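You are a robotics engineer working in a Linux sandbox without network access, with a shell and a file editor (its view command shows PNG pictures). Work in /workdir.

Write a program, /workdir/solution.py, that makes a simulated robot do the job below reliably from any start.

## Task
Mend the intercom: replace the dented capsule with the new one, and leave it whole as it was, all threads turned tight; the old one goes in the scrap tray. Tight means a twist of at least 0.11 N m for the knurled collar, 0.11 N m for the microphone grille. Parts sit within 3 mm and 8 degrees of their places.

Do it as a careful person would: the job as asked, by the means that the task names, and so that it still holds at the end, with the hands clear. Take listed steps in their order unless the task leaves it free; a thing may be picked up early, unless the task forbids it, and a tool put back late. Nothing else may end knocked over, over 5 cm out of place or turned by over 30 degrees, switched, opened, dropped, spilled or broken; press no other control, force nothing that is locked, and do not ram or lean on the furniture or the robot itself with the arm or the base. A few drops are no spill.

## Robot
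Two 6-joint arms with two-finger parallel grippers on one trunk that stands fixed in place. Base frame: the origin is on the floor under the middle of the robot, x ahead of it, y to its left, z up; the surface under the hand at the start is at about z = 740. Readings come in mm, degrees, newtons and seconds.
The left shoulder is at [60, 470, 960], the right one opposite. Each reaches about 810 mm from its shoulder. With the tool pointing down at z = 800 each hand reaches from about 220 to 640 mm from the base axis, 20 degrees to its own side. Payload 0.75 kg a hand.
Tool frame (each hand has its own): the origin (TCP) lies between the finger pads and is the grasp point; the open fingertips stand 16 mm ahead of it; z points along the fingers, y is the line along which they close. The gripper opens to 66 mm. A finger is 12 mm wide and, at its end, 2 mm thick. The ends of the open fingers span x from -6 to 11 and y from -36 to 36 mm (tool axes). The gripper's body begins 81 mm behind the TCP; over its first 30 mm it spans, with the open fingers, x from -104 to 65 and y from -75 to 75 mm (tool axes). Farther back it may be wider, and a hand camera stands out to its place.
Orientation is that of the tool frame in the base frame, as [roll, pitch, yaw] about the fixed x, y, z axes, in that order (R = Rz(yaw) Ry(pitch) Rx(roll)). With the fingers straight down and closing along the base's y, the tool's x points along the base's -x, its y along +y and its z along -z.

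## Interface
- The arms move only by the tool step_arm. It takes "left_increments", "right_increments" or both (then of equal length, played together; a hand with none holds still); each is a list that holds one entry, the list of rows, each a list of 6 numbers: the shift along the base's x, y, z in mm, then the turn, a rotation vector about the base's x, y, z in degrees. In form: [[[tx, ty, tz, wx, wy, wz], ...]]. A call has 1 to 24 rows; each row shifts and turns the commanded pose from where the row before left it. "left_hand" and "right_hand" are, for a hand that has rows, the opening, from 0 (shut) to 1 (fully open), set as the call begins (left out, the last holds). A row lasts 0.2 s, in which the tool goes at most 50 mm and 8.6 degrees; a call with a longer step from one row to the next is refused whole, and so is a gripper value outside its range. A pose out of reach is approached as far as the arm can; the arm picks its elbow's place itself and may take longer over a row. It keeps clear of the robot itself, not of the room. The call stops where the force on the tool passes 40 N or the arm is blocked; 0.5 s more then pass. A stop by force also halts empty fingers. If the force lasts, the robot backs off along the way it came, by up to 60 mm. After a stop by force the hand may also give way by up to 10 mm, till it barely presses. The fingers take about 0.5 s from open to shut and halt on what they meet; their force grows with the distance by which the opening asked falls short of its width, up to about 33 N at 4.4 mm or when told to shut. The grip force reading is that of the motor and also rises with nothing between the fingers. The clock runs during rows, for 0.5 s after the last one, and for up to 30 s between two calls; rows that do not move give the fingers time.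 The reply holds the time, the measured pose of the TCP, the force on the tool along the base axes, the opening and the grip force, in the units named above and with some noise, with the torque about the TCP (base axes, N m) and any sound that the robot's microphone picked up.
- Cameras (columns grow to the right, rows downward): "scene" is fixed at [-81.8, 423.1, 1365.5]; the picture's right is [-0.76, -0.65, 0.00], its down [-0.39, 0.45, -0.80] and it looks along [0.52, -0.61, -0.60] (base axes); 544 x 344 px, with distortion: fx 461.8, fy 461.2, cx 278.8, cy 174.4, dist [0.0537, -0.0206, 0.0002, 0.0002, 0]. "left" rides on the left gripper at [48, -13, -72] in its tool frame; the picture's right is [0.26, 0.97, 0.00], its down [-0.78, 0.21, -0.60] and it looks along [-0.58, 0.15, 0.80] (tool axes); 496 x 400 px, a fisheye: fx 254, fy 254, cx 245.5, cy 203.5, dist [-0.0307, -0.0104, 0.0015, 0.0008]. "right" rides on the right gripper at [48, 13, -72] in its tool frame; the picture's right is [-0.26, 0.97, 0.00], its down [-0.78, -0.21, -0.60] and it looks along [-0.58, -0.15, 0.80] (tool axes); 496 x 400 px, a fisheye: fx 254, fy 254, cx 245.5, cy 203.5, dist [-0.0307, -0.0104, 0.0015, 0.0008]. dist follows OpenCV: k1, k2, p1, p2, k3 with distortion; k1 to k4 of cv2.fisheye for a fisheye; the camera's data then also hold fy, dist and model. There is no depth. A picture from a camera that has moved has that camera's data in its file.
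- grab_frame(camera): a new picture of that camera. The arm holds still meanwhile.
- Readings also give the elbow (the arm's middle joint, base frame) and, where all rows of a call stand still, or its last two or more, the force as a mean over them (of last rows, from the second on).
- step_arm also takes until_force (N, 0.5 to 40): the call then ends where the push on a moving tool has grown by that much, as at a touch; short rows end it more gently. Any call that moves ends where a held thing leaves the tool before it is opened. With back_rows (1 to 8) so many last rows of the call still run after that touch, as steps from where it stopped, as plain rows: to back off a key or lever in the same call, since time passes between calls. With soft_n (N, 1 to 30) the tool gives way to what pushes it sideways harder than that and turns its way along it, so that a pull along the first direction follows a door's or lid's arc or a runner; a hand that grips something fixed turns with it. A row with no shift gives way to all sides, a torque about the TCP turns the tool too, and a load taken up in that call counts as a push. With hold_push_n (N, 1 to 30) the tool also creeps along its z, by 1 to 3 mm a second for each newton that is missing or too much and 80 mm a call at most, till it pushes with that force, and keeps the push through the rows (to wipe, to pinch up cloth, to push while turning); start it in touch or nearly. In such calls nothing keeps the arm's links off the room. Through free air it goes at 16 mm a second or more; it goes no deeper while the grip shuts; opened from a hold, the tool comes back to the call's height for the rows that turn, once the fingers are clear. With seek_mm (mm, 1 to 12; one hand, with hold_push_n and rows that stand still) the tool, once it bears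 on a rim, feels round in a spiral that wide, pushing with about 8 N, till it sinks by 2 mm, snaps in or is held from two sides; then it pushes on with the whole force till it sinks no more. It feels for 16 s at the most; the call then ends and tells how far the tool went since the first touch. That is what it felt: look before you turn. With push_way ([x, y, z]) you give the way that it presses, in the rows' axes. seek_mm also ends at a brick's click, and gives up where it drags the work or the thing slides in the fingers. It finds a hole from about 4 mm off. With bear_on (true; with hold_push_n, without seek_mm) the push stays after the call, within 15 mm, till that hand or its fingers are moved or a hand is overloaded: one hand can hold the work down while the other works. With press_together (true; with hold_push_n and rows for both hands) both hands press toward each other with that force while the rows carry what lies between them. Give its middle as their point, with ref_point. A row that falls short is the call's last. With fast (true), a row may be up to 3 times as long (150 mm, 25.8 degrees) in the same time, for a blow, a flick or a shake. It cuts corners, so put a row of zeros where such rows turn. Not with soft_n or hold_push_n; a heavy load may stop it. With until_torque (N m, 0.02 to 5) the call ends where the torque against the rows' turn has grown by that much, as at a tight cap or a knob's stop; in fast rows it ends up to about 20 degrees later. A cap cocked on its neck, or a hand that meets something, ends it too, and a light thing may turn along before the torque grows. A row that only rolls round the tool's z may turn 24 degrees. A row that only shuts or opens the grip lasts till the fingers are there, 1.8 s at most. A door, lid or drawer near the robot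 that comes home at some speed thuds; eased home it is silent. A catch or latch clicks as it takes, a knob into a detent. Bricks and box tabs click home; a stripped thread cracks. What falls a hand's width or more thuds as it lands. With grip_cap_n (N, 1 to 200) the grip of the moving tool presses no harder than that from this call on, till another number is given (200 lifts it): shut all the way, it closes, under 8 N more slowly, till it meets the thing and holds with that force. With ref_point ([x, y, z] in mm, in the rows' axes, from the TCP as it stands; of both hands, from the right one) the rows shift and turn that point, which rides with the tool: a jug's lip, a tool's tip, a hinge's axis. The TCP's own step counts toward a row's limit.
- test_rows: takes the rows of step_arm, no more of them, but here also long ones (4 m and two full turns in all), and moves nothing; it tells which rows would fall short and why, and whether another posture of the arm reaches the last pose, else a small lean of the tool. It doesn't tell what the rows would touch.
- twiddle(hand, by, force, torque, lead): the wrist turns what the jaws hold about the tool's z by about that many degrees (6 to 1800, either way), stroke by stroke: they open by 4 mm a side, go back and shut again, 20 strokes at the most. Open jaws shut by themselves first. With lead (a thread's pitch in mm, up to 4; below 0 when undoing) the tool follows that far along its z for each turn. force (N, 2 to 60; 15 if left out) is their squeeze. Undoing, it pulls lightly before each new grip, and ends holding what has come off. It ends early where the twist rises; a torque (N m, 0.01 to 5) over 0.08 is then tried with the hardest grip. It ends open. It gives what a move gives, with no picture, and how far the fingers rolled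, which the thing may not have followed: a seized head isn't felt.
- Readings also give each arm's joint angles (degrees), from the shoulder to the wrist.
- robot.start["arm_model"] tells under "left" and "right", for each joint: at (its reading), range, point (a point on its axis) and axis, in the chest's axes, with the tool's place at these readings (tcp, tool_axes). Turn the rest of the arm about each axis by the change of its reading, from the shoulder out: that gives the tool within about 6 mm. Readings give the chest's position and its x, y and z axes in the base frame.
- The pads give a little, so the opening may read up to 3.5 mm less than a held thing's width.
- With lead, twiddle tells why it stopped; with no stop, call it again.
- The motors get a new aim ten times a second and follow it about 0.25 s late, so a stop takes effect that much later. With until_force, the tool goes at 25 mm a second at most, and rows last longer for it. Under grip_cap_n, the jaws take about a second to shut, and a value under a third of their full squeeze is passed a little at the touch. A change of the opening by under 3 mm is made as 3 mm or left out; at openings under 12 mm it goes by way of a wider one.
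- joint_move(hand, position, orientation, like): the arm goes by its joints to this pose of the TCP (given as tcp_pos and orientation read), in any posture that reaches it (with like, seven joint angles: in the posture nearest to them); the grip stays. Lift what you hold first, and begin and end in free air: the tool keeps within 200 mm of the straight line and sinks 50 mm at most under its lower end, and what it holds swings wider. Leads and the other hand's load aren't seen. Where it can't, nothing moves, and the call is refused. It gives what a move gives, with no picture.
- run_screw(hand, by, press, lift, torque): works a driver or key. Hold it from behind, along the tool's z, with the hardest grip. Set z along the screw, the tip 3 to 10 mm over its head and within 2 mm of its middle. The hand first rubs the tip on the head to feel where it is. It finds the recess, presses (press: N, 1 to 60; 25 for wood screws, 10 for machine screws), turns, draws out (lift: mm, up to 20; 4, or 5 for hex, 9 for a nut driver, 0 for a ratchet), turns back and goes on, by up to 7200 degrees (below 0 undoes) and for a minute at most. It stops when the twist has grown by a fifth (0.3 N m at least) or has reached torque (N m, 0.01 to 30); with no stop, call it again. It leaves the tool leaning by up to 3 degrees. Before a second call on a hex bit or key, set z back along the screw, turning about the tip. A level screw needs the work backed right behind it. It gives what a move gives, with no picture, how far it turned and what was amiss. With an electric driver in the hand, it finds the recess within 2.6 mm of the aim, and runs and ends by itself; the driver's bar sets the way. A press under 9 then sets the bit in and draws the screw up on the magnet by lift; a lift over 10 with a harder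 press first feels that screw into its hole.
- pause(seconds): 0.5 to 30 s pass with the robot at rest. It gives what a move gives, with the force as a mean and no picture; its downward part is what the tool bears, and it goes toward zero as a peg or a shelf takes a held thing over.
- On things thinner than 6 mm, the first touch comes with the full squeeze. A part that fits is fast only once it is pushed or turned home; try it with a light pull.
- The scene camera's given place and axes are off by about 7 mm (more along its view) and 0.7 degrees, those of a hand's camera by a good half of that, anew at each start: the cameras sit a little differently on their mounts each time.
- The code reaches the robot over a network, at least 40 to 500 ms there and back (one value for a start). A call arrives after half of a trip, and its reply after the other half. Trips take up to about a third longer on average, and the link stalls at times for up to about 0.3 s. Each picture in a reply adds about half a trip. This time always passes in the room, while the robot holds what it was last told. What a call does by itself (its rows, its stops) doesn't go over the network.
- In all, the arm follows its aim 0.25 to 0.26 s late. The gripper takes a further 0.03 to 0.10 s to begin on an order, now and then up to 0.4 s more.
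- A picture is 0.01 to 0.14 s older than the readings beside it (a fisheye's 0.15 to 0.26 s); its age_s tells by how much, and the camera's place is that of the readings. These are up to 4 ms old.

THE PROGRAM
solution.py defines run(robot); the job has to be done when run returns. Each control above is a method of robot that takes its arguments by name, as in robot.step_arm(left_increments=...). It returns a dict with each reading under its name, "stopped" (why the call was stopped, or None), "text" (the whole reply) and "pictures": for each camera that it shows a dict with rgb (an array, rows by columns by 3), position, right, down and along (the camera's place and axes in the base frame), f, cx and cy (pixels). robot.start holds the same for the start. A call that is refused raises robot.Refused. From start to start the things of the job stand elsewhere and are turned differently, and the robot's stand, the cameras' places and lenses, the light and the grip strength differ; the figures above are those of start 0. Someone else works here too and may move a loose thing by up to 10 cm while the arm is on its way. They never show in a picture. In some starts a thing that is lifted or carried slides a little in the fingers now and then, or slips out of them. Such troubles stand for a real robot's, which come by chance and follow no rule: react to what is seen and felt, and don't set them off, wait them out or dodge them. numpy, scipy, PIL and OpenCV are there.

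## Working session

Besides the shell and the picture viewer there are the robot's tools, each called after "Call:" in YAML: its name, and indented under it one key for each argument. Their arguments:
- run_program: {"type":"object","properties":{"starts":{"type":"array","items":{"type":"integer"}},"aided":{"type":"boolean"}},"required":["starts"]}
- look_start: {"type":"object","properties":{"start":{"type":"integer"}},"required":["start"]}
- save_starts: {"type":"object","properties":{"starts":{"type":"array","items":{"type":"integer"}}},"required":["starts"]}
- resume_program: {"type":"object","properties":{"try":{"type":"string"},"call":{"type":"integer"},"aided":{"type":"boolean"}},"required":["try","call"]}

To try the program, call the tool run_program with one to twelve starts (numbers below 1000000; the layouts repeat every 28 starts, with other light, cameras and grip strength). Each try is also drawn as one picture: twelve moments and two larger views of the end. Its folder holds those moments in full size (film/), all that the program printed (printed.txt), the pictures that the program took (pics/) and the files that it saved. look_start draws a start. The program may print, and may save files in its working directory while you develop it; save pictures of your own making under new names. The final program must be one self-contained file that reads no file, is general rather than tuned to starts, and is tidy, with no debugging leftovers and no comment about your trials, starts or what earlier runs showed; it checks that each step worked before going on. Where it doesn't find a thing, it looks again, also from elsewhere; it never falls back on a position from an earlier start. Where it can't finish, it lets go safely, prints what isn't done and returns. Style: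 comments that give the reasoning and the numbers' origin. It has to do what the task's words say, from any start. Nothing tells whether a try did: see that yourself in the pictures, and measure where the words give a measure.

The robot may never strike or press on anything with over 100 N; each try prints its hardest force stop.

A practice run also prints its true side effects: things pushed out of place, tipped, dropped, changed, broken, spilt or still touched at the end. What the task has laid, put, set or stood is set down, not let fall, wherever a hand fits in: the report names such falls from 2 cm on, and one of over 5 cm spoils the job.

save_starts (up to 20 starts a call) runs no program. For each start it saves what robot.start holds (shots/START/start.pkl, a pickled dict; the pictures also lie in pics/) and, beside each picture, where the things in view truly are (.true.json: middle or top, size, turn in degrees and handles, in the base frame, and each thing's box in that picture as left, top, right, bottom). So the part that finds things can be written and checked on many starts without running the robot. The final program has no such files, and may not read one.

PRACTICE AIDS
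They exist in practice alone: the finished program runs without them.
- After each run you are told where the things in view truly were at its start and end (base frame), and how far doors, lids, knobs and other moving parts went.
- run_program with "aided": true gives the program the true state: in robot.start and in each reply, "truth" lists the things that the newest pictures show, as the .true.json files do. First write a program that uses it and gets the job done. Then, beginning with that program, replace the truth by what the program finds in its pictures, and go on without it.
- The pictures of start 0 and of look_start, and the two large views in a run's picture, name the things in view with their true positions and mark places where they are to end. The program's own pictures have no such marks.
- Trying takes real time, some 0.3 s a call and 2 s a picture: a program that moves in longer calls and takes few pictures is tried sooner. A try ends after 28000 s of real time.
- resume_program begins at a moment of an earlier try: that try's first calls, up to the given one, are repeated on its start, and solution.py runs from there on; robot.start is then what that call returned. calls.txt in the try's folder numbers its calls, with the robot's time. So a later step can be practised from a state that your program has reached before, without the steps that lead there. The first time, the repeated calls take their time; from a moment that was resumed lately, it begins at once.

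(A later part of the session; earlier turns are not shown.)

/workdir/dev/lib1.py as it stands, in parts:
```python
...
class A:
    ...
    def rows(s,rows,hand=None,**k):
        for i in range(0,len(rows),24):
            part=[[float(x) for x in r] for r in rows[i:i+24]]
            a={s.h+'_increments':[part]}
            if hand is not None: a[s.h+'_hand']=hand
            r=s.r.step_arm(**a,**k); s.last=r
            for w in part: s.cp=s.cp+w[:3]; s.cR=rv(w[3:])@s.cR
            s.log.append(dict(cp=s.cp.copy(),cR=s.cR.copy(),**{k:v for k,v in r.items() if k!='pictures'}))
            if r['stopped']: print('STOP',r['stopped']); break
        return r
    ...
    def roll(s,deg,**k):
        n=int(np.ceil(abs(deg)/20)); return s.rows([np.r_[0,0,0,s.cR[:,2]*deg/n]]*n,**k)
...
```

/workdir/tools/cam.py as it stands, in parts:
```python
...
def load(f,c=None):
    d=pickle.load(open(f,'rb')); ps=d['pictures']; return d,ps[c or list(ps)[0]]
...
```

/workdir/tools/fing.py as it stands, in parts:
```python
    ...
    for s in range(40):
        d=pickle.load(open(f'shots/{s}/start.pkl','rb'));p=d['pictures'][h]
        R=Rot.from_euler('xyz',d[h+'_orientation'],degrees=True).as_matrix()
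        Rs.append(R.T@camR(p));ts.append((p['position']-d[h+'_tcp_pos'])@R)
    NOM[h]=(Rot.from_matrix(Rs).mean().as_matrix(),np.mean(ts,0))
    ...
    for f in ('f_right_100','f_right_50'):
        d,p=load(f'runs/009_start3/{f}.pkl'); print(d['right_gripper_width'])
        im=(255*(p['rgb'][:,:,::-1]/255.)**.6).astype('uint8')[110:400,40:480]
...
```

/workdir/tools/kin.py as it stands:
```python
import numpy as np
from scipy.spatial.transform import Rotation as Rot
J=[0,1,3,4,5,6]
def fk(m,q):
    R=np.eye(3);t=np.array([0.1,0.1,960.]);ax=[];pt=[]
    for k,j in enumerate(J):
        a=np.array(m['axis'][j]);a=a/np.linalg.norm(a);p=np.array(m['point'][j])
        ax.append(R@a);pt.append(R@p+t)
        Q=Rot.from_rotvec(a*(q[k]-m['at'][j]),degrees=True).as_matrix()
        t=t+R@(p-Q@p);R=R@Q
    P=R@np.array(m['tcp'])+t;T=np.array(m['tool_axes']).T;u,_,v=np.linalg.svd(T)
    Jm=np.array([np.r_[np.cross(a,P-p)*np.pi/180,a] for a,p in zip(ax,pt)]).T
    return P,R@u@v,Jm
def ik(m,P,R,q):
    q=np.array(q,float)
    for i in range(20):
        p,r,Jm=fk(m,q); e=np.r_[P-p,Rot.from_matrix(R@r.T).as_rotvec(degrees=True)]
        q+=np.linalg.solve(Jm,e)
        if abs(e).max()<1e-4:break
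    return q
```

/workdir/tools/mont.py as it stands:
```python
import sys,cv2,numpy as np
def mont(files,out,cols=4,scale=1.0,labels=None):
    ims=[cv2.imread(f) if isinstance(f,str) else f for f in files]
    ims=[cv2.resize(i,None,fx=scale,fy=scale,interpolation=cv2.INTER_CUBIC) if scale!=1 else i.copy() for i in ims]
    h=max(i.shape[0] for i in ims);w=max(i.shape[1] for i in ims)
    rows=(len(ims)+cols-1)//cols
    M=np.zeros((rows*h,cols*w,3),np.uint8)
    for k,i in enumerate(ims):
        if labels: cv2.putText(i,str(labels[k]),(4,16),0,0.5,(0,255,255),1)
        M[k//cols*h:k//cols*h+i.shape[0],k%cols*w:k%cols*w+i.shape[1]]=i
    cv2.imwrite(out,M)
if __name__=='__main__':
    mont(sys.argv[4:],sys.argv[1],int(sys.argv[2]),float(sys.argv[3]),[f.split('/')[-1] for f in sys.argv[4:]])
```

```bash
cd /workdir; rm pics/m1.png; python3 -c "
import sys,cv2; sys.path.insert(0,'tools')
from mont import mont
from cam import *
from kin import *
np.set_printoptions(precision=2,suppress=True,linewidth=150)
d='runs/010_start3/'
g=lambda f:(255*(load(d+f+'.pkl')[1]['rgb'][::-1,::-1,::-1]/255.)**.55).astype('uint8')[:,60:440]
mont([g(f) for f in ('side1','side0','front0','front5','back5','back0')],'pics/m1.png',3,1.3)
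log,am=pickle.load(open(d+'log.pkl','rb'));m=am['right']
for l in log[-19:]:
    q=np.array(l['right_joint angles'])[J]; Rm=Rot.from_euler('xyz',l['right_orientation'],degrees=True).as_matrix()
    print(np.array(l['right_tcp_pos']),Rm[:2,2]*57.3,q,ik(m,l['cp'],l['cR'],q)-q)
"
```

```text
[ 352.6 -148.5  899.1] [-0.3 -0.6] [47.7 20.8 92.9 -0.1 67.  47.8] [ 1.96  3.66 -3.42  0.14 -0.9   1.79]
[ 352.3 -148.7  898.7] [-0.4 -0.6] [47.7 20.8 93.  -0.1 66.9 47.8] [ 1.96  3.43 -3.77  0.14 -0.32  1.8 ]
[ 350.5 -150.8  899.9] [-1.06 -1.3 ] [ 47.7  20.8  92.8  -0.1  68.1 159.5] [ 1.96  3.39 -3.51  0.12 -1.62  2.31]
[ 350.7 -150.7  900. ] [-0.94 -1.35] [ 47.7  20.7  92.8  -0.1  68.1 120.2] [ 1.95  3.5  -3.52  0.14 -1.59  1.59]
[ 351.1 -150.5  900.1] [-0.83 -1.13] [47.7 20.7 92.8 -0.1 67.9 80.2] [ 1.95  3.52 -3.55  0.15 -1.35  1.59]
[ 350.8 -150.2  900.1] [-0.87 -1.03] [47.7 20.7 92.8  0.  67.9 40. ] [ 1.96  3.53 -3.57  0.03 -1.32  1.8 ]
[ 351.1 -149.7  900. ] [-0.88 -0.82] [47.7 20.7 92.9  0.1 67.7 -0.1] [ 1.97  3.53 -3.68 -0.1  -1.1   1.92]
[ 350.7 -150.   900.1] [-0.93 -0.87] [ 47.7  20.7  92.9   0.1  67.7 -40.3] [ 1.98  3.53 -3.67 -0.13 -1.12  2.15]
[ 350.1 -150.5  900. ] [-1.05 -0.93] [ 47.7  20.7  92.9   0.1  67.9 -79.8] [ 1.98  3.51 -3.64 -0.15 -1.35  1.66]
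[ 349.9 -150.7  900.1] [-1.14 -0.97] [  47.7   20.7   92.9    0.2   67.9 -119.9] [ 1.98  3.5  -3.62 -0.24 -1.39  1.75]
[ 349.7 -151.   900.2] [-1.23 -1.1 ] [  47.7   20.6   92.9    0.1   68.  -160. ] [ 1.97  3.59 -3.6  -0.12 -1.52  1.83]
[ 350.3 -150.5  900.4] [-1.04 -0.95] [ 47.7  20.6  92.9   0.1  67.9 -80.7] [ 1.98  3.61 -3.64 -0.15 -1.35  2.56]
[ 350.9 -150.2  900.4] [-0.8  -0.89] [47.7 20.6 92.9  0.  67.8 -0.5] [ 1.97  3.63 -3.68  0.   -1.2   2.32]
[ 351.1 -151.1  900.2] [-0.78 -1.05] [47.7 20.6 93.  -0.1 67.8 79.9] [ 1.95  3.62 -3.75  0.15 -1.25  1.89]
[ 350.5 -151.3  901. ] [-0.84 -1.28] [ 47.8  20.6  92.8  -0.2  68.1 159.7] [ 1.86  3.59 -3.51  0.22 -1.62  2.11]
[ 350.1 -150.8  901.2] [-0.97 -1.13] [  47.8   20.6   92.8   -0.1   68.1 -139.5] [ 1.88  3.59 -3.51  0.07 -1.61  1.35]
[ 350.3 -150.4  900.3] [-0.82 -0.97] [ 47.8  20.6  93.   -0.1  67.7 159.6] [ 1.86  3.59 -3.71  0.12 -1.22  2.21]
[ 349.5 -150.6  901. ] [-1.06 -1.15] [  47.8   20.5   92.9    0.    68.1 -139.9] [ 1.88  3.69 -3.61 -0.03 -1.61  1.75]
[ 350.2 -149.9  901.2] [-0.72 -1.  ] [ 47.8  20.5  92.9  -0.1  67.8 159.6] [ 1.86  3.69 -3.61  0.12 -1.32  2.21]
```

View /workdir/pics/m1.png

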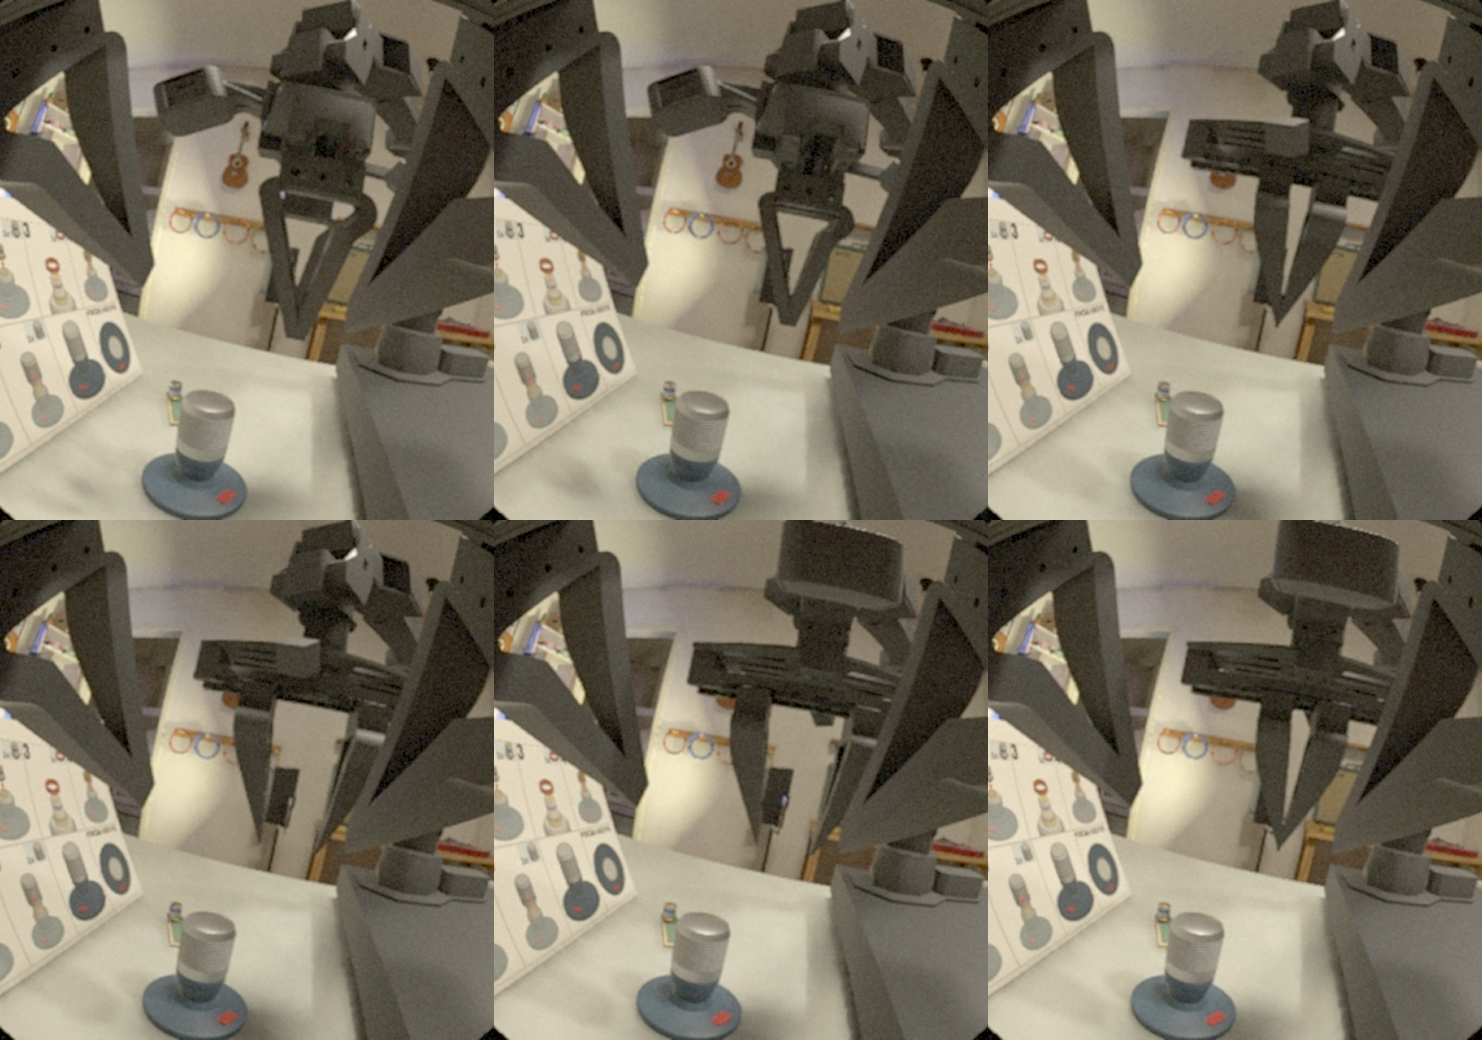

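```bash
cd /workdir
cat > dev/p00_head.py <<'E'
import numpy as np
import cv2
from scipy import ndimage
from scipy.optimize import least_squares
from scipy.spatial.transform import Rotation

UP = np.array([0., 0., 1.])
DOWN = np.diag([-1., 1., -1.])      # tool axes with the fingers straight down


def turn(vector):
    """Rotation matrix of a rotation vector in degrees."""
    return Rotation.from_rotvec(np.asarray(vector, float), degrees=True).as_matrix()


def turn_of(matrix):
    """Rotation vector, in degrees, of a rotation matrix."""
    return Rotation.from_matrix(matrix).as_rotvec(degrees=True)


def norm(v):
    return float(np.linalg.norm(v))


def unit(v):
    v = np.asarray(v, float)
    return v / (np.linalg.norm(v, axis=-1, keepdims=True) + 1e-12)


def swing(a, b):
    """The smallest rotation that takes direction a to direction b."""
    a, b = unit(a), unit(b)
    axis = np.cross(a, b)
    return turn(unit(axis) * np.degrees(np.arctan2(norm(axis), a @ b)))


def angle(a, b):
    return float(np.degrees(np.arccos(np.clip(unit(a) @ unit(b), -1, 1))))


def across(axis):
    """Two unit vectors that are square to the axis and to each other."""
    u = unit(np.cross(axis, [0, 1, 0] if abs(axis[1]) < 0.8 else [1, 0, 0]))
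    return u, np.cross(axis, u)


E
cat > dev/p10_view.py <<'E'
# ---------------------------------------------------------------- pictures

class View:
    """A picture with its lens. R and t place the camera in the frame that is worked in."""

    def __init__(self, picture, R=None, t=None):
        self.rgb = np.asarray(picture['rgb'], np.float32)
        self.smooth = cv2.GaussianBlur(self.rgb, (0, 0), 0.6)
        self.f = np.array([picture['f'], picture.get('fy', picture['f'])], float)
        self.c = np.array([picture['cx'], picture['cy']], float)
        self.k = np.asarray(picture.get('dist', np.zeros(5)), float)
        self.fisheye = picture.get('model') == 'fisheye'
        if R is None:
            axes = np.array([picture['right'], picture['down'], picture['along']], float).T
            R, t = Rotation.from_matrix(axes).as_matrix(), picture['position']
        self.R, self.t = R, np.array(t, float)
        self.hidden = np.zeros(self.rgb.shape[:2], bool)
        if self.fisheye:
            # The lens's image circle ends about 255 px from the centre.
            v, u = np.indices(self.hidden.shape)
            self.hidden = np.hypot(u - self.c[0], v - self.c[1]) > 250

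    def bend(self, r):
        """The lens's radial factor (the scene lens's tangential terms are below 0.1 px)."""
        k, s = self.k, r * r
        if self.fisheye:
            return 1 + s * (k[0] + s * (k[1] + s * (k[2] + s * k[3])))
        s = np.minimum(s, 1.5)
        return 1 + s * (k[0] + s * (k[1] + s * k[4]))

    def project(self, points):
        p = (np.asarray(points, float) - self.t) @ self.R
        side = np.hypot(p[..., 0], p[..., 1]) + 1e-9
        r = np.arctan2(side, p[..., 2]) if self.fisheye else side / np.maximum(p[..., 2], 1e-6)
        return self.c + self.f * p[..., :2] * (r * self.bend(r) / side)[..., None]

    def rays(self, pixels):
        p = (np.asarray(pixels, float) - self.c) / self.f
        side = np.hypot(p[..., 0], p[..., 1]) + 1e-9
        r = side
        for _ in range(8):
            r = side / self.bend(r)
        off = r if self.fisheye else np.arctan(r)
        return np.concatenate([p * (np.sin(off) / side)[..., None], np.cos(off)[..., None]], -1) @ self.R.T

    def on_plane(self, pixels, point, normal=UP):
        """Where the pixels' rays meet a plane."""
        rays = self.rays(pixels)
        return self.t + rays * ((point - self.t) @ normal / (rays @ normal))[..., None]

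    def shows(self, pixels, margin=3):
        h, w = self.hidden.shape
        u, v = np.round(np.clip(pixels[..., 0], -1, w)).astype(int), np.round(np.clip(pixels[..., 1], -1, h)).astype(int)
        inside = (u >= margin) & (u < w - margin) & (v >= margin) & (v < h - margin)
        return inside & ~self.hidden[np.clip(v, 0, h - 1), np.clip(u, 0, w - 1)]

    def sample(self, pixels, image=None):
        """The picture's colours at fractional pixels."""
        image = self.smooth if image is None else image
        flat = np.asarray(pixels, np.float32).reshape(-1, 2)
        pad = np.concatenate([flat, np.zeros((-len(flat) % 256 or 256, 2), np.float32)]).reshape(-1, 256, 2)
        out = cv2.remap(image, pad, None, cv2.INTER_LINEAR, borderMode=cv2.BORDER_REPLICATE)
        return out.reshape((-1,) + image.shape[2:])[:len(flat)].reshape(pixels.shape[:-1] + image.shape[2:])

    def edges(self, pixels, normals, reach, sign=0):
        """Searches each normal for the clearest colour step; gives its offset (px) and contrast.

        sign +1 takes only steps that brighten along the normal, -1 only those that darken.
        """
        steps = np.arange(-reach - 1.5, reach + 1.51, 0.5)
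        along = normals[:, ::-1] * [1, -1]
        line = pixels[:, None] + steps[None, :, None] * normals[:, None]
        colour = sum(self.sample(line + k * along[:, None]) for k in (-1, 0, 1)) / 3
        step = colour[:, 4:] - colour[:, :-4]
        size = np.linalg.norm(step, axis=2)
        # Contrast is counted against the local brightness, so that edges in shadow count too.
        contrast = size / (np.linalg.norm(colour[:, 2:-2], axis=2) + 40)
        contrast = contrast * np.where(sign * np.ones(len(pixels))[:, None].T * step.sum(2).T < 0, 0, 1).T
        offsets = steps[2:-2]
        peak = (size[:, 1:-1] >= size[:, :-2]) & (size[:, 1:-1] > size[:, 2:])
        score = np.sqrt(contrast[:, 1:-1]) * peak * np.exp(-0.5 * (offsets[1:-1] / (0.8 * reach)) ** 2)
        i, best = np.arange(len(pixels)), score.argmax(1) + 1
        before, here, after = size[i, best - 1], size[i, best], size[i, best + 1]
        fine = 0.25 * (before - after) / np.minimum(before - 2 * here + after, -1e-6)
        return offsets[best] + np.clip(fine, -0.5, 0.5), contrast[i, best] * (score.max(1) > 0)


E
cat > tools/fing3.py <<'E'
import sys,pickle,glob; sys.path.insert(0,'tools')
exec(open('dev/p00_head.py').read()+open('dev/p10_view.py').read())
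from mont import mont
np.set_printoptions(precision=2,suppress=True,linewidth=150)
RR=Rotation.from_matrix([[-0.2559,-0.7758,-0.5768],[0.9667,-0.2052,-0.1528],[0.0002,-0.5967,0.8025]]).as_matrix()
MOUNT={'right':(RR,np.array([48.3,12.9,-72.])),'left':(np.diag([1,-1,1])@RR@np.diag([-1,1,1]),np.array([48.3,-12.9,-72.]))}
# lines: [near(+1)/far(-1)] x 3 x 2 ends ; y from the pad plane outward
P1=np.array([9.9,0,16.3]);P2=np.array([.7,-.2,16]);P3=np.array([-26.8,7.9,-50]);P4=np.array([14.2,33.9,-27.8])
lerp=lambda a,b,s:a+(b-a)*s
L=np.array([[lerp(P1,P4,.04),lerp(P1,P4,.7)],[lerp(P1,P2,.25),lerp(P1,P2,.8)],[lerp(P2,P3,.04),lerp(P2,P3,.85)]])
L=np.array([L,L]); NS=(25,6,40)
def pts(L,h,w):
    out=[];ids=[];tan=[]
    for f,side in enumerate((1,-1)):
        s=side*(1 if h=='right' else -1)
        for k in range(3):
            a,b=L[f,k]*[1,s,1]+[0,s*w/2,0]
            out.append(lerp(a,b,np.linspace(0,1,NS[k])[:,None])); ids+=[f*3+k]*NS[k]; tan+=[unit(b-a)*s]*NS[k]
    return np.concatenate(out),np.array(ids),np.array(tan)
data=[]
for s in range(40):
    d=pickle.load(open(f'shots/{s}/start.pkl','rb'))
    for h in('left','right'): data.append(((s,h),66.,d['pictures'][h]))
for s in(0,3,4):
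    for h in('left','right'):
        for o in(100,75,50):
            d=pickle.load(open(f'runs/009_start{s}/f_{h}_{o}.pkl','rb')); data.append(((s,h),d[h+'_gripper_width'],d['pictures'][h]))
keys=sorted({k for k,_,_ in data}); X={k:np.zeros(6) for k in keys}
views=[View(p,*MOUNT[k[1]]) for k,w,p in data]
def place(v,k,x): v.R=turn(x[:3])@MOUNT[k[1]][0]; v.t=MOUNT[k[1]][1]+x[3:]
def norms(v,P,T):
    uv=v.project(P); d=unit(v.project(P+T*.1)-uv); return uv,d[:,::-1]*[1,-1]
# coarse init
for (k,w,p),v in list(zip(data,views))[:80]:
    P,ids,T=pts(L,k[1],w); uv,n=norms(v,P,T); g=np.log(v.smooth.mean(2)+10)
    G=np.array([[0,0,0,a,b,c] for a in np.arange(-8,8.1,1) for b in np.arange(-8,8.1,1) for c in np.arange(-8,8.1,2)])
    U=v.project(P[None,::2]-G[:,None,3:]); n=n[::2]
    sc=np.clip(v.sample(U+2.5*n,g)-v.sample(U-2.5*n,g),-.5,.5).mean(1)
    X[k]=G[sc.argmax()].copy() if sc.max()>-sc.min() else G[sc.argmin()].copy()
print('sign',sc.max(),sc.min())
SG=1 if sc.max()>-sc.min() else -1
for it,reach in enumerate((6,4,3,2,2)):
    obs=[]
    for (k,w,p),v in zip(data,views):
        place(v,k,X[k]); P,ids,T=pts(L,k[1],w); uv,n=norms(v,P,T); o,c=v.edges(uv,n,reach,SG); ok=(c>.25)&v.shows(uv)
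        rc=v.rays(uv+o[:,None]*n)@v.R; obs.append((rc[ok],ids[ok]))
    def res1(L,k,w,x,ob):
        R=turn(x[:3])@MOUNT[k[1]][0]; t=MOUNT[k[1]][1]+x[3:]; s=np.array([1,-1])*(1 if k[1]=='right' else -1)
        E=L.copy(); E[...,1]=(E[...,1]+w/2)*s[:,None,None]; E=E.reshape(6,2,3)-t
        N=unit(np.cross(E[:,0],E[:,1])); return 254*((ob[0]@R.T)*N[ob[1]]).sum(1)
    for gn in range(4):
        n=36+6*len(keys); H=np.zeros((n,n)); g=np.zeros(n); allr=[]
        for (k,w,p),ob in zip(data,obs):
            r=res1(L,k,w,X[k],ob); allr.append(r); Jm=np.zeros((len(r),42))
            for j in range(36):
                L2=L.copy(); L2.flat[j]+=1e-3; Jm[:,j]=(res1(L2,k,w,X[k],ob)-r)/1e-3
            for j in range(6):
                x=X[k].copy(); x[j]+=1e-3; Jm[:,36+j]=(res1(L,k,w,x,ob)-r)/1e-3
            W=1/(1+(r/(reach*.15))**2)/.5**2/8; ix=np.r_[np.arange(36),36+6*keys.index(k)+np.arange(6)]
            H[np.ix_(ix,ix)]+=Jm.T@(Jm*W[:,None]); g[ix]+=Jm.T@(W*r)
        pw=np.r_[np.full(36,.05),np.tile([1/.3**2]*3+[1/2.5**2]*3,len(keys))]; px=np.r_[np.zeros(36),np.concatenate([X[k] for k in keys])]
        dx=-np.linalg.solve(H+np.diag(pw),g+pw*px); L=L+dx[:36].reshape(L.shape)
        for i,k in enumerate(keys): X[k]=X[k]+dx[36+6*i:42+6*i]
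    r=np.concatenate(allr); print(reach,len(r),np.median(abs(r)),np.percentile(abs(r),90))
print(L.reshape(6,6)); XA=np.array([X[k] for k in keys]); print(XA.mean(0),XA.std(0),abs(XA).max(0))
for k in keys:
    if k[0] in(0,3,4): print(k,X[k])
pickle.dump((L,X),open('tools/fing.pkl','wb'))
E
python3 tools/fing3.py
```

```text
sign 0.17373085 -0.29639047
6 8799 0.10338453402789793 0.37498945862137006
4 8907 0.08666964204863487 0.3127265637006305
3 8837 0.08629742282784417 0.30906040812571334
2 8762 0.08974148466418139 0.3265915531860601
2 8706 0.08907091111128633 0.330270094094992
[[ 18.14  -8.88   5.86  19.99  15.48 -21.8 ]
 [  7.63   0.31  15.49   2.57   0.21  15.09]
 [ -1.51   0.4   13.85 -21.35   5.82 -40.72]
 [ 12.22  -3.26  12.08  18.65  13.21 -20.31]
 [  7.63  -0.32  15.65   2.57  -0.46  15.33]
 [ -1.57  -0.24  13.79 -21.56   5.48 -40.69]]
[-0.03 -0.    0.02 -0.   -0.14  0.  ] [0.14 0.07 0.09 3.29 2.44 2.53] [0.55 0.25 0.41 8.58 7.2  5.64]
(0, 'left') [ 0.2   0.15 -0.05 -3.94 -0.62  1.86]
(0, 'right') [-0.01 -0.03  0.01 -1.75  1.79 -1.93]
(3, 'left') [-0.55  0.11  0.41  4.46 -2.17 -3.26]
(3, 'right') [-0.18 -0.25  0.25 -0.18 -1.18 -1.86]
(4, 'left') [ 0.02  0.09 -0.07 -8.49  2.33  4.91]
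(4, 'right') [-0.06 -0.25 -0.01 -0.46  0.79 -0.21]
```

```bash
cd /workdir; cat > dev/p20_shape.py <<'E'
# ---------------------------------------------------------------- round things

class Shape:
    """A turned body. The profile (radius, height in mm) runs from the foot outward and up.

    marks are further circles that show as a line: creases and changes of colour.
    """

    def __init__(self, profile, marks=(), plain=()):
        self.profile = np.array(profile, float)
        self.marks = np.array(marks, float).reshape(-1, 2)
        self.plain = set(plain)     # corners and faces whose outline is not used
        self.radius, self.height = self.profile.max(0)
        self.foot = self.profile[:, 1].min()
        # The section, drawn at 4 px a mm and pared a little, tells what lies inside the body.
        section = np.zeros((int(4 * (self.height - self.foot)) + 5, int(4 * self.radius) + 5), np.uint8)
        cv2.fillPoly(section, [np.round(4 * (self.profile - [0, self.foot]) + [0, 2]).astype(np.int32)], 1)
        self.section = cv2.erode(section, np.ones((3, 3), np.uint8)) > 0

    def holds(self, points):
        h, w = self.section.shape
        u = np.round(4 * np.hypot(points[..., 0], points[..., 1])).astype(int)
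        v = np.round(4 * (points[..., 2] - self.foot) + 2).astype(int)
        return self.section[np.clip(v, 0, h - 1), np.minimum(u, w - 1)]

    def outline(self, eye, spacing):
        """Points and tangents of the lines seen from the eye (own axes), spacing px apart.

        Also gives each point's line: 2 i for corner i, 2 i + 1 for face i, below 0 for marks.
        """
        off, bearing = np.hypot(eye[0], eye[1]) + 1e-9, np.arctan2(eye[1], eye[0])
        run = np.diff(self.profile, axis=0)
        out = unit(run[:, ::-1] * [1, -1])
        found = []

        def step(r, z):
            return spacing * max(np.hypot(off, eye[2] - z), r) / 254

        def circle(r, z):
            a = np.linspace(0, 2 * np.pi, max(int(2 * np.pi * r / step(r, z)), 12), endpoint=False)
            c, s = np.cos(a + bearing), np.sin(a + bearing)
            return np.cos(a), np.c_[r * c, r * s, np.full(len(a), z)], np.c_[-s, c, 0 * a]

        for i, (r, z) in enumerate(self.profile[:-1]):
            before = i - 1 if i or np.allclose(self.profile[0], self.profile[-1]) else None
            convex = before is not None and run[before, 0] * run[i, 1] - run[before, 1] * run[i, 0] > 0
            if r > 0 and convex and 2 * i not in self.plain:
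                cos, points, tangents = circle(r, z)
                faces = [n[0] * (off * cos - r) + n[1] * (eye[2] - z) > 0 for n in (out[before], out[i])]
                rim = faces[0] != faces[1]
                found.append((points[rim], tangents[rim], 2 * i))
            cos = (r - out[i, 1] * (eye[2] - z) / out[i, 0]) / off if out[i, 0] > 0.05 else 2
            if abs(cos) < 1 and 2 * i + 1 not in self.plain:
                count = int(norm(run[i]) * 0.6 / step(r, z)) + 1
                rz = self.profile[i] + run[i] * (np.arange(count)[:, None] + 0.5) / count
                for a in (bearing + np.arccos(cos), bearing - np.arccos(cos)):
                    lift = np.array([[np.cos(a), np.sin(a), 0], [0, 0, 1]])
                    found.append((rz @ lift, np.tile(unit(run[i]) @ lift, (count, 1)), 2 * i + 1))
        for i, (r, z) in enumerate(self.marks):
            found.append(circle(r, z)[1:] + (-1 - i,))
        return (np.concatenate([f[0] for f in found]), np.concatenate([f[1] for f in found]),
                np.concatenate([np.full(len(f[0]), f[2]) for f in found]))


class Body:
    """Shapes stacked on one axis, as (shape, height), with the place of the foot and the axis."""

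    def __init__(self, stack, foot, axis=UP):
        self.stack = [(stack, 0.)] if isinstance(stack, Shape) else list(stack)
        self.foot, self.axis = np.array(foot, float), unit(axis)

    def at(self, height):
        return self.foot + self.axis * height

    def moved(self, R, t):
        return Body(self.stack, R @ self.foot + t, R @ self.axis)

    def axes(self):
        return np.array(across(self.axis) + (self.axis,))

    def hides(self, points, eye):
        """Which of the points have this body between them and the eye."""
        axes = self.axes()
        points, eye = (points - self.foot) @ axes.T, (eye - self.foot) @ axes.T
        reach = np.r_[np.arange(0.8, 12, 0.8), np.arange(12, 150, 2.5)]
        way = points[:, None] + unit(eye - points)[:, None] * reach[None, :, None]
        return np.any([shape.holds(way - UP * z).any(1) for shape, z in self.stack], 0)

    def outline(self, view, others=(), spacing=2.5):
        """The visible lines: points, pixels, normals in the picture, and (shape, line) numbers."""
        axes = self.axes()
        eye = axes @ (view.t - self.foot)
        found = [shape.outline(eye - UP * z, spacing) for shape, z in self.stack]
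        points = np.concatenate([f[0] + UP * z for f, (_, z) in zip(found, self.stack)]) @ axes + self.foot
        tangents = np.concatenate([f[1] for f in found]) @ axes
        lines = np.concatenate([np.c_[np.full(len(f[2]), i), f[2]] for i, f in enumerate(found)])
        pixels = view.project(points)
        seen = view.shows(pixels)
        for body in (self,) + tuple(others):
            seen[seen] = ~body.hides(points[seen], view.t)
        points, pixels = points[seen], pixels[seen]
        normals = unit(view.project(points + 0.1 * tangents[seen]) - pixels)[:, ::-1] * [1, -1]
        return points, pixels, normals, lines[seen]


def fit(views, body, shift=10., tilt=3., reaches=(5, 3, 2, 1.5), others=()):
    """Moves the body till its outline lies on the edges in the pictures.

    shift (mm; one number or one for each axis) and tilt (degrees; one number, or one for turns about
    each axis) tell how far it may be from where it is given. The answer carries `support`, the share
    of its outline that met an edge, and `seen`, how many points that outline has.
    """
    views = views if isinstance(views, (list, tuple)) else [views]
    middle = 0.5 * max(shape.height + z for shape, z in body.stack)
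    prior = 1 / np.r_[shift * np.ones(3), tilt * np.ones(3)] ** 2
    total, now = np.zeros(6), body
    for reach in reaches:
        centre, rows, gaps, weights = now.at(middle), [], [], []
        for view in views:
            points, pixels, normals, _ = now.outline(view, others)
            if len(points) < 8:
                continue
            gap, contrast = view.edges(pixels, normals, reach)
            moves = list(np.eye(3)) + [np.cross(a, points - centre) * np.pi / 180 for a in np.eye(3)]
            rows.append(np.stack([((view.project(points + 0.05 * m) - pixels) * normals).sum(1) / 0.05
                                  for m in moves], 1))
            gaps.append(gap)
            weights.append(np.clip((contrast - 0.025) / 0.15, 0, 1))
        if not rows:
            now = Body(body.stack, body.foot, body.axis)
            now.support, now.seen = 0., 0
            return now
        A, gap, weight = np.concatenate(rows), np.concatenate(gaps), np.concatenate(weights)
        change = np.zeros(6)
        for scale in np.geomspace(0.6 * reach, 0.25 * reach, 6):
            # Neighbouring points share their errors, so each counts as good to about 1 px only.
            w = weight / (1 + ((gap - A @ change) / scale) ** 2) ** 2
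            change = np.linalg.solve(A.T @ (A * w[:, None]) + np.diag(prior), A.T @ (w * gap) - prior * total)
        total += change
        axis = turn(change[3:]) @ now.axis
        now = Body(body.stack, centre + change[:3] - axis * middle, axis)
    now.support = float(np.mean((np.abs(gap - A @ change) < 0.7) & (weight > 0.1)))
    now.seen = len(gap)
    return now


E
cat > dev/p15_mount.py <<'E'
# ---------------------------------------------------------------- the hand cameras

# The right camera's nominal place and axes in the tool frame; the left one is its mirror image.
MOUNT_AT = np.array([48.3, 12.9, -72.])
MOUNT_AXES = np.array([[-0.2559, -0.7758, -0.5768], [0.9667, -0.2052, -0.1528], [0.0002, -0.5967, 0.8025]])
# Three straight edges of each finger (back, end, pad) as the hand's own camera sees them, measured
# in its pictures: two points each, in tool axes, y counted outward from the pad. The finger on the
# camera's side comes first.
FINGER_EDGES = np.array(@@FINGERS@@)


class Mount:
    """Where a hand's camera truly sits on its gripper; its own fingers serve as the gauge."""

    def __init__(self, hand):
        self.side = 1 if hand == 'right' else -1
        self.nominal = np.diag([1, self.side, 1]) @ Rotation.from_matrix(MOUNT_AXES).as_matrix() @ np.diag([self.side, 1, 1])
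        self.R, self.t = self.nominal, MOUNT_AT * [1, self.side, 1]

    def fingers(self, width):
        """The ends of the six finger edges at this opening."""
        ends = FINGER_EDGES.copy()
        ends[..., 1] = (ends[..., 1] + width / 2) * np.array([1, -1])[:, None, None] * self.side
        return ends

    def finger_lines(self, view, width):
        points, tangents = [], []
        for finger, ends in zip((self.side, -self.side), self.fingers(width)):
            for (a, b), count in zip(ends, (25, 6, 40)):
                points.append(a + (b - a) * np.linspace(0, 1, count)[:, None])
                tangents.append(np.tile(finger * unit(b - a), (count, 1)))
        points = np.concatenate(points)
        pixels = view.project(points)
        normals = unit(view.project(points + 0.1 * np.concatenate(tangents)) - pixels)[:, ::-1] * [1, -1]
        inward = np.tile(np.repeat([-1, 1, 1], (25, 6, 40)), 2)
        return points, pixels, normals * inward[:, None]

    def calibrate(self, shots):
        """Fits the mount to (picture, opening) pairs; gives the share of the edges that was met."""
        start = MOUNT_AT * [1, self.side, 1]
        views = [(View(picture, self.nominal, start), width) for picture, width in shots]
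        view, width = views[0]
        points, _, normals = (a[::2] for a in self.finger_lines(view, width))
        grid = np.stack(np.meshgrid(np.arange(-12., 13), np.arange(-12., 13), np.arange(-12., 13, 2)), -1).reshape(-1, 3)
        pixels, light = view.project(points - grid[:, None]), np.log(view.smooth.mean(2) + 10)
        darker = view.sample(pixels - 2.5 * normals, light) - view.sample(pixels + 2.5 * normals, light)
        error = np.r_[grid[np.clip(darker, -0.5, 0.5).mean(1).argmax()], 0, 0, 0]
        prior = 1 / np.r_[4, 4, 4, 0.3, 0.3, 0.3] ** 2      # the mounts' stated scatter, mm and degrees
        for reach in (5, 3, 2, 2):
            rows, gaps, weights = [], [], []
            for view, width in views:
                view.R, view.t = turn(error[3:]) @ self.nominal, start + error[:3]
                points, pixels, normals = self.finger_lines(view, width)
                gap, contrast = view.edges(pixels, normals, reach, -1)
                moves = list(np.eye(3)) + [np.cross(a, points - view.t) * np.pi / 180 for a in np.eye(3)]
                rows.append(np.stack([((view.project(points - 0.05 * m) - pixels) * normals).sum(1) / 0.05
                                      for m in moves], 1))
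                gaps.append(gap)
                weights.append((contrast > 0.25) & view.shows(pixels))
            A, gap, weight = np.concatenate(rows), np.concatenate(gaps), np.concatenate(weights)
            change = np.zeros(6)
            for scale in np.geomspace(0.5 * reach, 0.15 * reach, 5):
                w = 0.5 * weight / (1 + ((gap - A @ change) / scale) ** 2)
                change = np.linalg.solve(A.T @ (A * w[:, None]) + np.diag(prior), A.T @ (w * gap) - prior * error)
            error = error + change
        self.R, self.t = turn(error[3:]) @ self.nominal, start + error[:3]
        return float(np.mean(weight & (np.abs(gap - A @ change) < 0.6)))

    def view(self, picture, width, R=np.eye(3), t=np.zeros(3)):
        """The picture as seen from a tool at R, t, with the fingers blanked out."""
        view = View(picture, self.R, self.t)
        mask = np.zeros(view.hidden.shape, np.uint8)
        for finger, (back, end, pad) in zip((self.side, -self.side), self.fingers(width)):
            y = finger * width / 2
            corners = np.array([[10, y, 16], end[1], pad[0], pad[1] + 0.55 * (pad[1] - pad[0]),
                                [20, y + finger * 60, -70], [36, y + finger * 30, -45], back[1], back[0]])
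            rim = np.concatenate([np.linspace(a, b, 8) for a, b in zip(corners, np.roll(corners, -1, 0))])
            cv2.fillPoly(mask, [np.round(view.project(rim)).astype(np.int32)], 1)
        view.hidden = view.hidden | (cv2.dilate(mask, np.ones((5, 5), np.uint8)) > 0)
        view.R, view.t = R @ self.R, R @ self.t + t
        return view


E
cat > tools/lib.py <<'E'
import sys,pickle,glob,json,os; sys.path.insert(0,'/workdir/tools')
from mont import mont
import numpy as np
def source(upto='p99'):
    s=''.join(open(f).read() for f in sorted(glob.glob('/workdir/dev/p[0-9][0-9]_*.py')) if os.path.basename(f)<upto+'z')
    if '@@FINGERS@@' in s: s=s.replace('@@FINGERS@@',str(np.round(pickle.load(open('/workdir/tools/fing.pkl','rb'))[0],2).tolist()))
    return s
exec(compile(source(),'solution','exec'))
np.set_printoptions(precision=2,suppress=True,linewidth=160)
def rpy(o): return Rotation.from_euler('xyz',o,degrees=True).as_matrix()
def ld(f): return pickle.load(open(f if f.endswith('.pkl') else f+'.pkl','rb'))
def mount_of(start,h):
    m=Mount(h); d=ld(f'/workdir/shots/{start}/start'); m.q=m.calibrate([(d['pictures'][h],66.)]); return m
def view_of(f,m,h='right'):
    d=ld(f); return m.view(d['pictures'][h],d[h+'_gripper_width'],rpy(d[h+'_orientation']),np.array(d[h+'_tcp_pos'])),d
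def overlay(view,bodies,s=3,half=70,centre=None,gamma=.7,others=(),dots=True):
    bodies=bodies if isinstance(bodies,(list,tuple)) else [bodies]
    im=(255*(view.rgb[:,:,::-1]/255.)**gamma).astype('uint8'); im[view.hidden]=im[view.hidden]*.6+np.array([60,0,0])
    U=[b.outline(view,[o for o in list(bodies)+list(others) if o is not b],4)[1] for b in bodies]
    A=np.concatenate(U) if U else np.zeros((0,2))
    c=np.round(centre if centre is not None else (A.min(0)+A.max(0))/2 if len(A) else (248,200)).astype(int)
    im=cv2.copyMakeBorder(im,300,300,300,300,0)[c[1]-half+300:c[1]+half+300,c[0]-half+300:c[0]+half+300]
    im=cv2.resize(im,None,fx=s,fy=s,interpolation=cv2.INTER_CUBIC)
    if dots:
      for u,col in zip(U,[(0,255,0),(255,0,255),(255,255,0)]*3):
        for p in u: cv2.circle(im,tuple(np.round(((p-c+half+.5)*s-.5)*8).astype(int)),5,col,-1,cv2.LINE_AA,3)
    return im
E
cat > tools/t1.py <<'E'
from lib import *
for s in range(0,8):
    for h in ('right','left'):
        m=mount_of(s,h); print(s,h,m.q,m.t-MOUNT_AT*[1,m.side,1],pickle.load(open('tools/fing.pkl','rb'))[1][(s,h)][3:])
BASE=Shape([(0,0),(56,0),(56,4),(20,14),(17,20),(24,55),(24,62),(0,62)])
GR=Shape([(0,0),(24,0),(24,52),(20,57),(0,57)])
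m=mount_of(3,'right'); ims=[]
for f in ('h890','s0','s1'):
    v,d=view_of('runs/009_start3/'+f,m)
    b=fit(v,Body([(BASE,0),(GR,62)],[353,-125,740]),reaches=(10,8,5,3,2,1.5)); print(b.foot,b.axis*57.3,b.support,b.seen)
    ims.append(overlay(v,b,3,105))
mont(ims,'pics/m1.png',3)
E
rm -f pics/m1.png; python3 tools/t1.py
```

```text
0 right 0.5915492957746479 [-0.84  1.22  2.23] [-1.75  1.79 -1.93]
0 left 0.4788732394366197 [-2.8  -0.23  6.57] [-3.94 -0.62  1.86]
1 right 0.6830985915492958 [ 1.82 -2.94  4.22] [ 1.24 -2.76  1.14]
1 left 0.6549295774647887 [ 4.49 -2.13 -6.15] [ 5.18 -2.13 -0.73]
2 right 0.704225352112676 [ 1.52 -0.61  4.9 ] [ 0.93 -0.46  1.8 ]
2 left 0.6126760563380281 [-2.95 -0.86  0.47] [-3.73 -1.26 -3.46]
3 right 0.6971830985915493 [ 0.48 -1.71  1.95] [-0.18 -1.18 -1.86]
3 left 0.7183098591549296 [ 4.86 -2.18 -0.61] [ 4.46 -2.17 -3.26]
4 right 0.6197183098591549 [0.02 0.51 3.4 ] [-0.46  0.79 -0.21]
4 left 0.6901408450704225 [-7.74  2.46  8.84] [-8.49  2.33  4.91]
5 right 0.6549295774647887 [-0.43 -0.23  7.87] [-1.13  0.04  4.44]
5 left 0.6619718309859155 [1.33 1.39 8.01] [0.42 1.29 3.08]
6 right 0.6971830985915493 [0.9  5.35 4.15] [0.37 5.4  1.12]
6 left 0.6549295774647887 [-3.18  2.42  8.98] [-4.88  1.77  0.13]
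7 right 0.6971830985915493 [-1.84 -3.93  9.03] [-2.84 -3.63  3.71]
7 left 0.6619718309859155 [-0.94  5.2   4.92] [-1.45  5.12  2.24]
[ 350.44 -123.71  739.97] [-1.21  0.1  57.29] 0.6421404682274248 299
[ 353.46 -124.43  740.27] [-3.67 -0.98 57.17] 0.7515723270440252 318
[ 353.2  -122.43  740.74] [-3.62 -1.83 57.16] 0.6458333333333334 288
```

```bash
cd /workdir; sed -i 's/tan+=\[unit(b-a)\*s\]\*NS\[k\]/tan+=[unit(b-a)*s*(-1 if k==0 else 1)]*NS[k]/' tools/fing3.py; python3 tools/fing3.py; python3 tools/t1.py | tail -11
```

```text
sign 0.02639039 -0.4881041
6 13538 0.08962337362120823 0.24692512950474005
4 13500 0.0793182567177471 0.2602605191096591
3 13471 0.08043441572059506 0.26344115603286616
2 13448 0.08349804019742438 0.27305219448786033
2 13448 0.08333450306172102 0.274027214032743
[[  9.01   2.42  15.11  15.92  17.38 -19.51]
 [  7.6    0.34  15.93   2.54   0.24  15.64]
 [ -1.62   0.44  13.91 -21.53   5.88 -40.67]
 [  8.99   1.92  14.75  16.06  16.45 -19.69]
 [  7.62  -0.39  15.9    2.56  -0.5   15.67]
 [ -1.66  -0.26  13.83 -21.75   5.52 -40.62]]
[-0.04  0.    0.01  0.   -0.13  0.  ] [0.15 0.11 0.2  3.19 2.43 3.88] [0.52 0.37 0.52 8.6  7.39 9.36]
(0, 'left') [ 0.18  0.23 -0.12 -4.06 -0.74  2.29]
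(0, 'right') [-0.   -0.05  0.03 -1.78  1.84 -1.55]
(3, 'left') [-0.52  0.19  0.52  4.42 -2.01 -2.86]
(3, 'right') [-0.16 -0.32  0.34 -0.21 -1.02 -1.51]
(4, 'left') [-0.01  0.12 -0.16 -8.6   2.18  5.23]
(4, 'right') [-0.07 -0.37 -0.05 -0.39  0.76  0.16]
4 right 0.9436619718309859 [-0.64  0.84  0.17] [-0.39  0.76  0.16]
4 left 0.9154929577464789 [-8.57  2.21  5.35] [-8.6   2.18  5.23]
5 right 1.0 [-1.06 -0.07  5.03] [-1.07 -0.08  4.95]
5 left 0.9225352112676056 [0.95 1.7  6.33] [0.92 1.68 6.24]
6 right 0.9647887323943662 [0.51 5.22 1.69] [0.52 5.13 1.64]
6 left 0.9436619718309859 [-4.24  1.59  4.98] [-4.23  1.61  4.93]
7 right 0.9577464788732394 [-2.78 -3.61  4.56] [-2.79 -3.58  4.51]
7 left 0.9507042253521126 [-1.42  5.35  2.86] [-1.43  5.28  2.83]
[ 351.45 -123.14  743.62] [-1.27  0.03 57.29] 0.6454849498327759 299
[ 352.9  -123.71  744.  ] [-3.75 -1.21 57.16] 0.7547169811320755 318
[ 351.38 -121.47  743.99] [-3.69 -2.19 57.14] 0.6458333333333334 288
```

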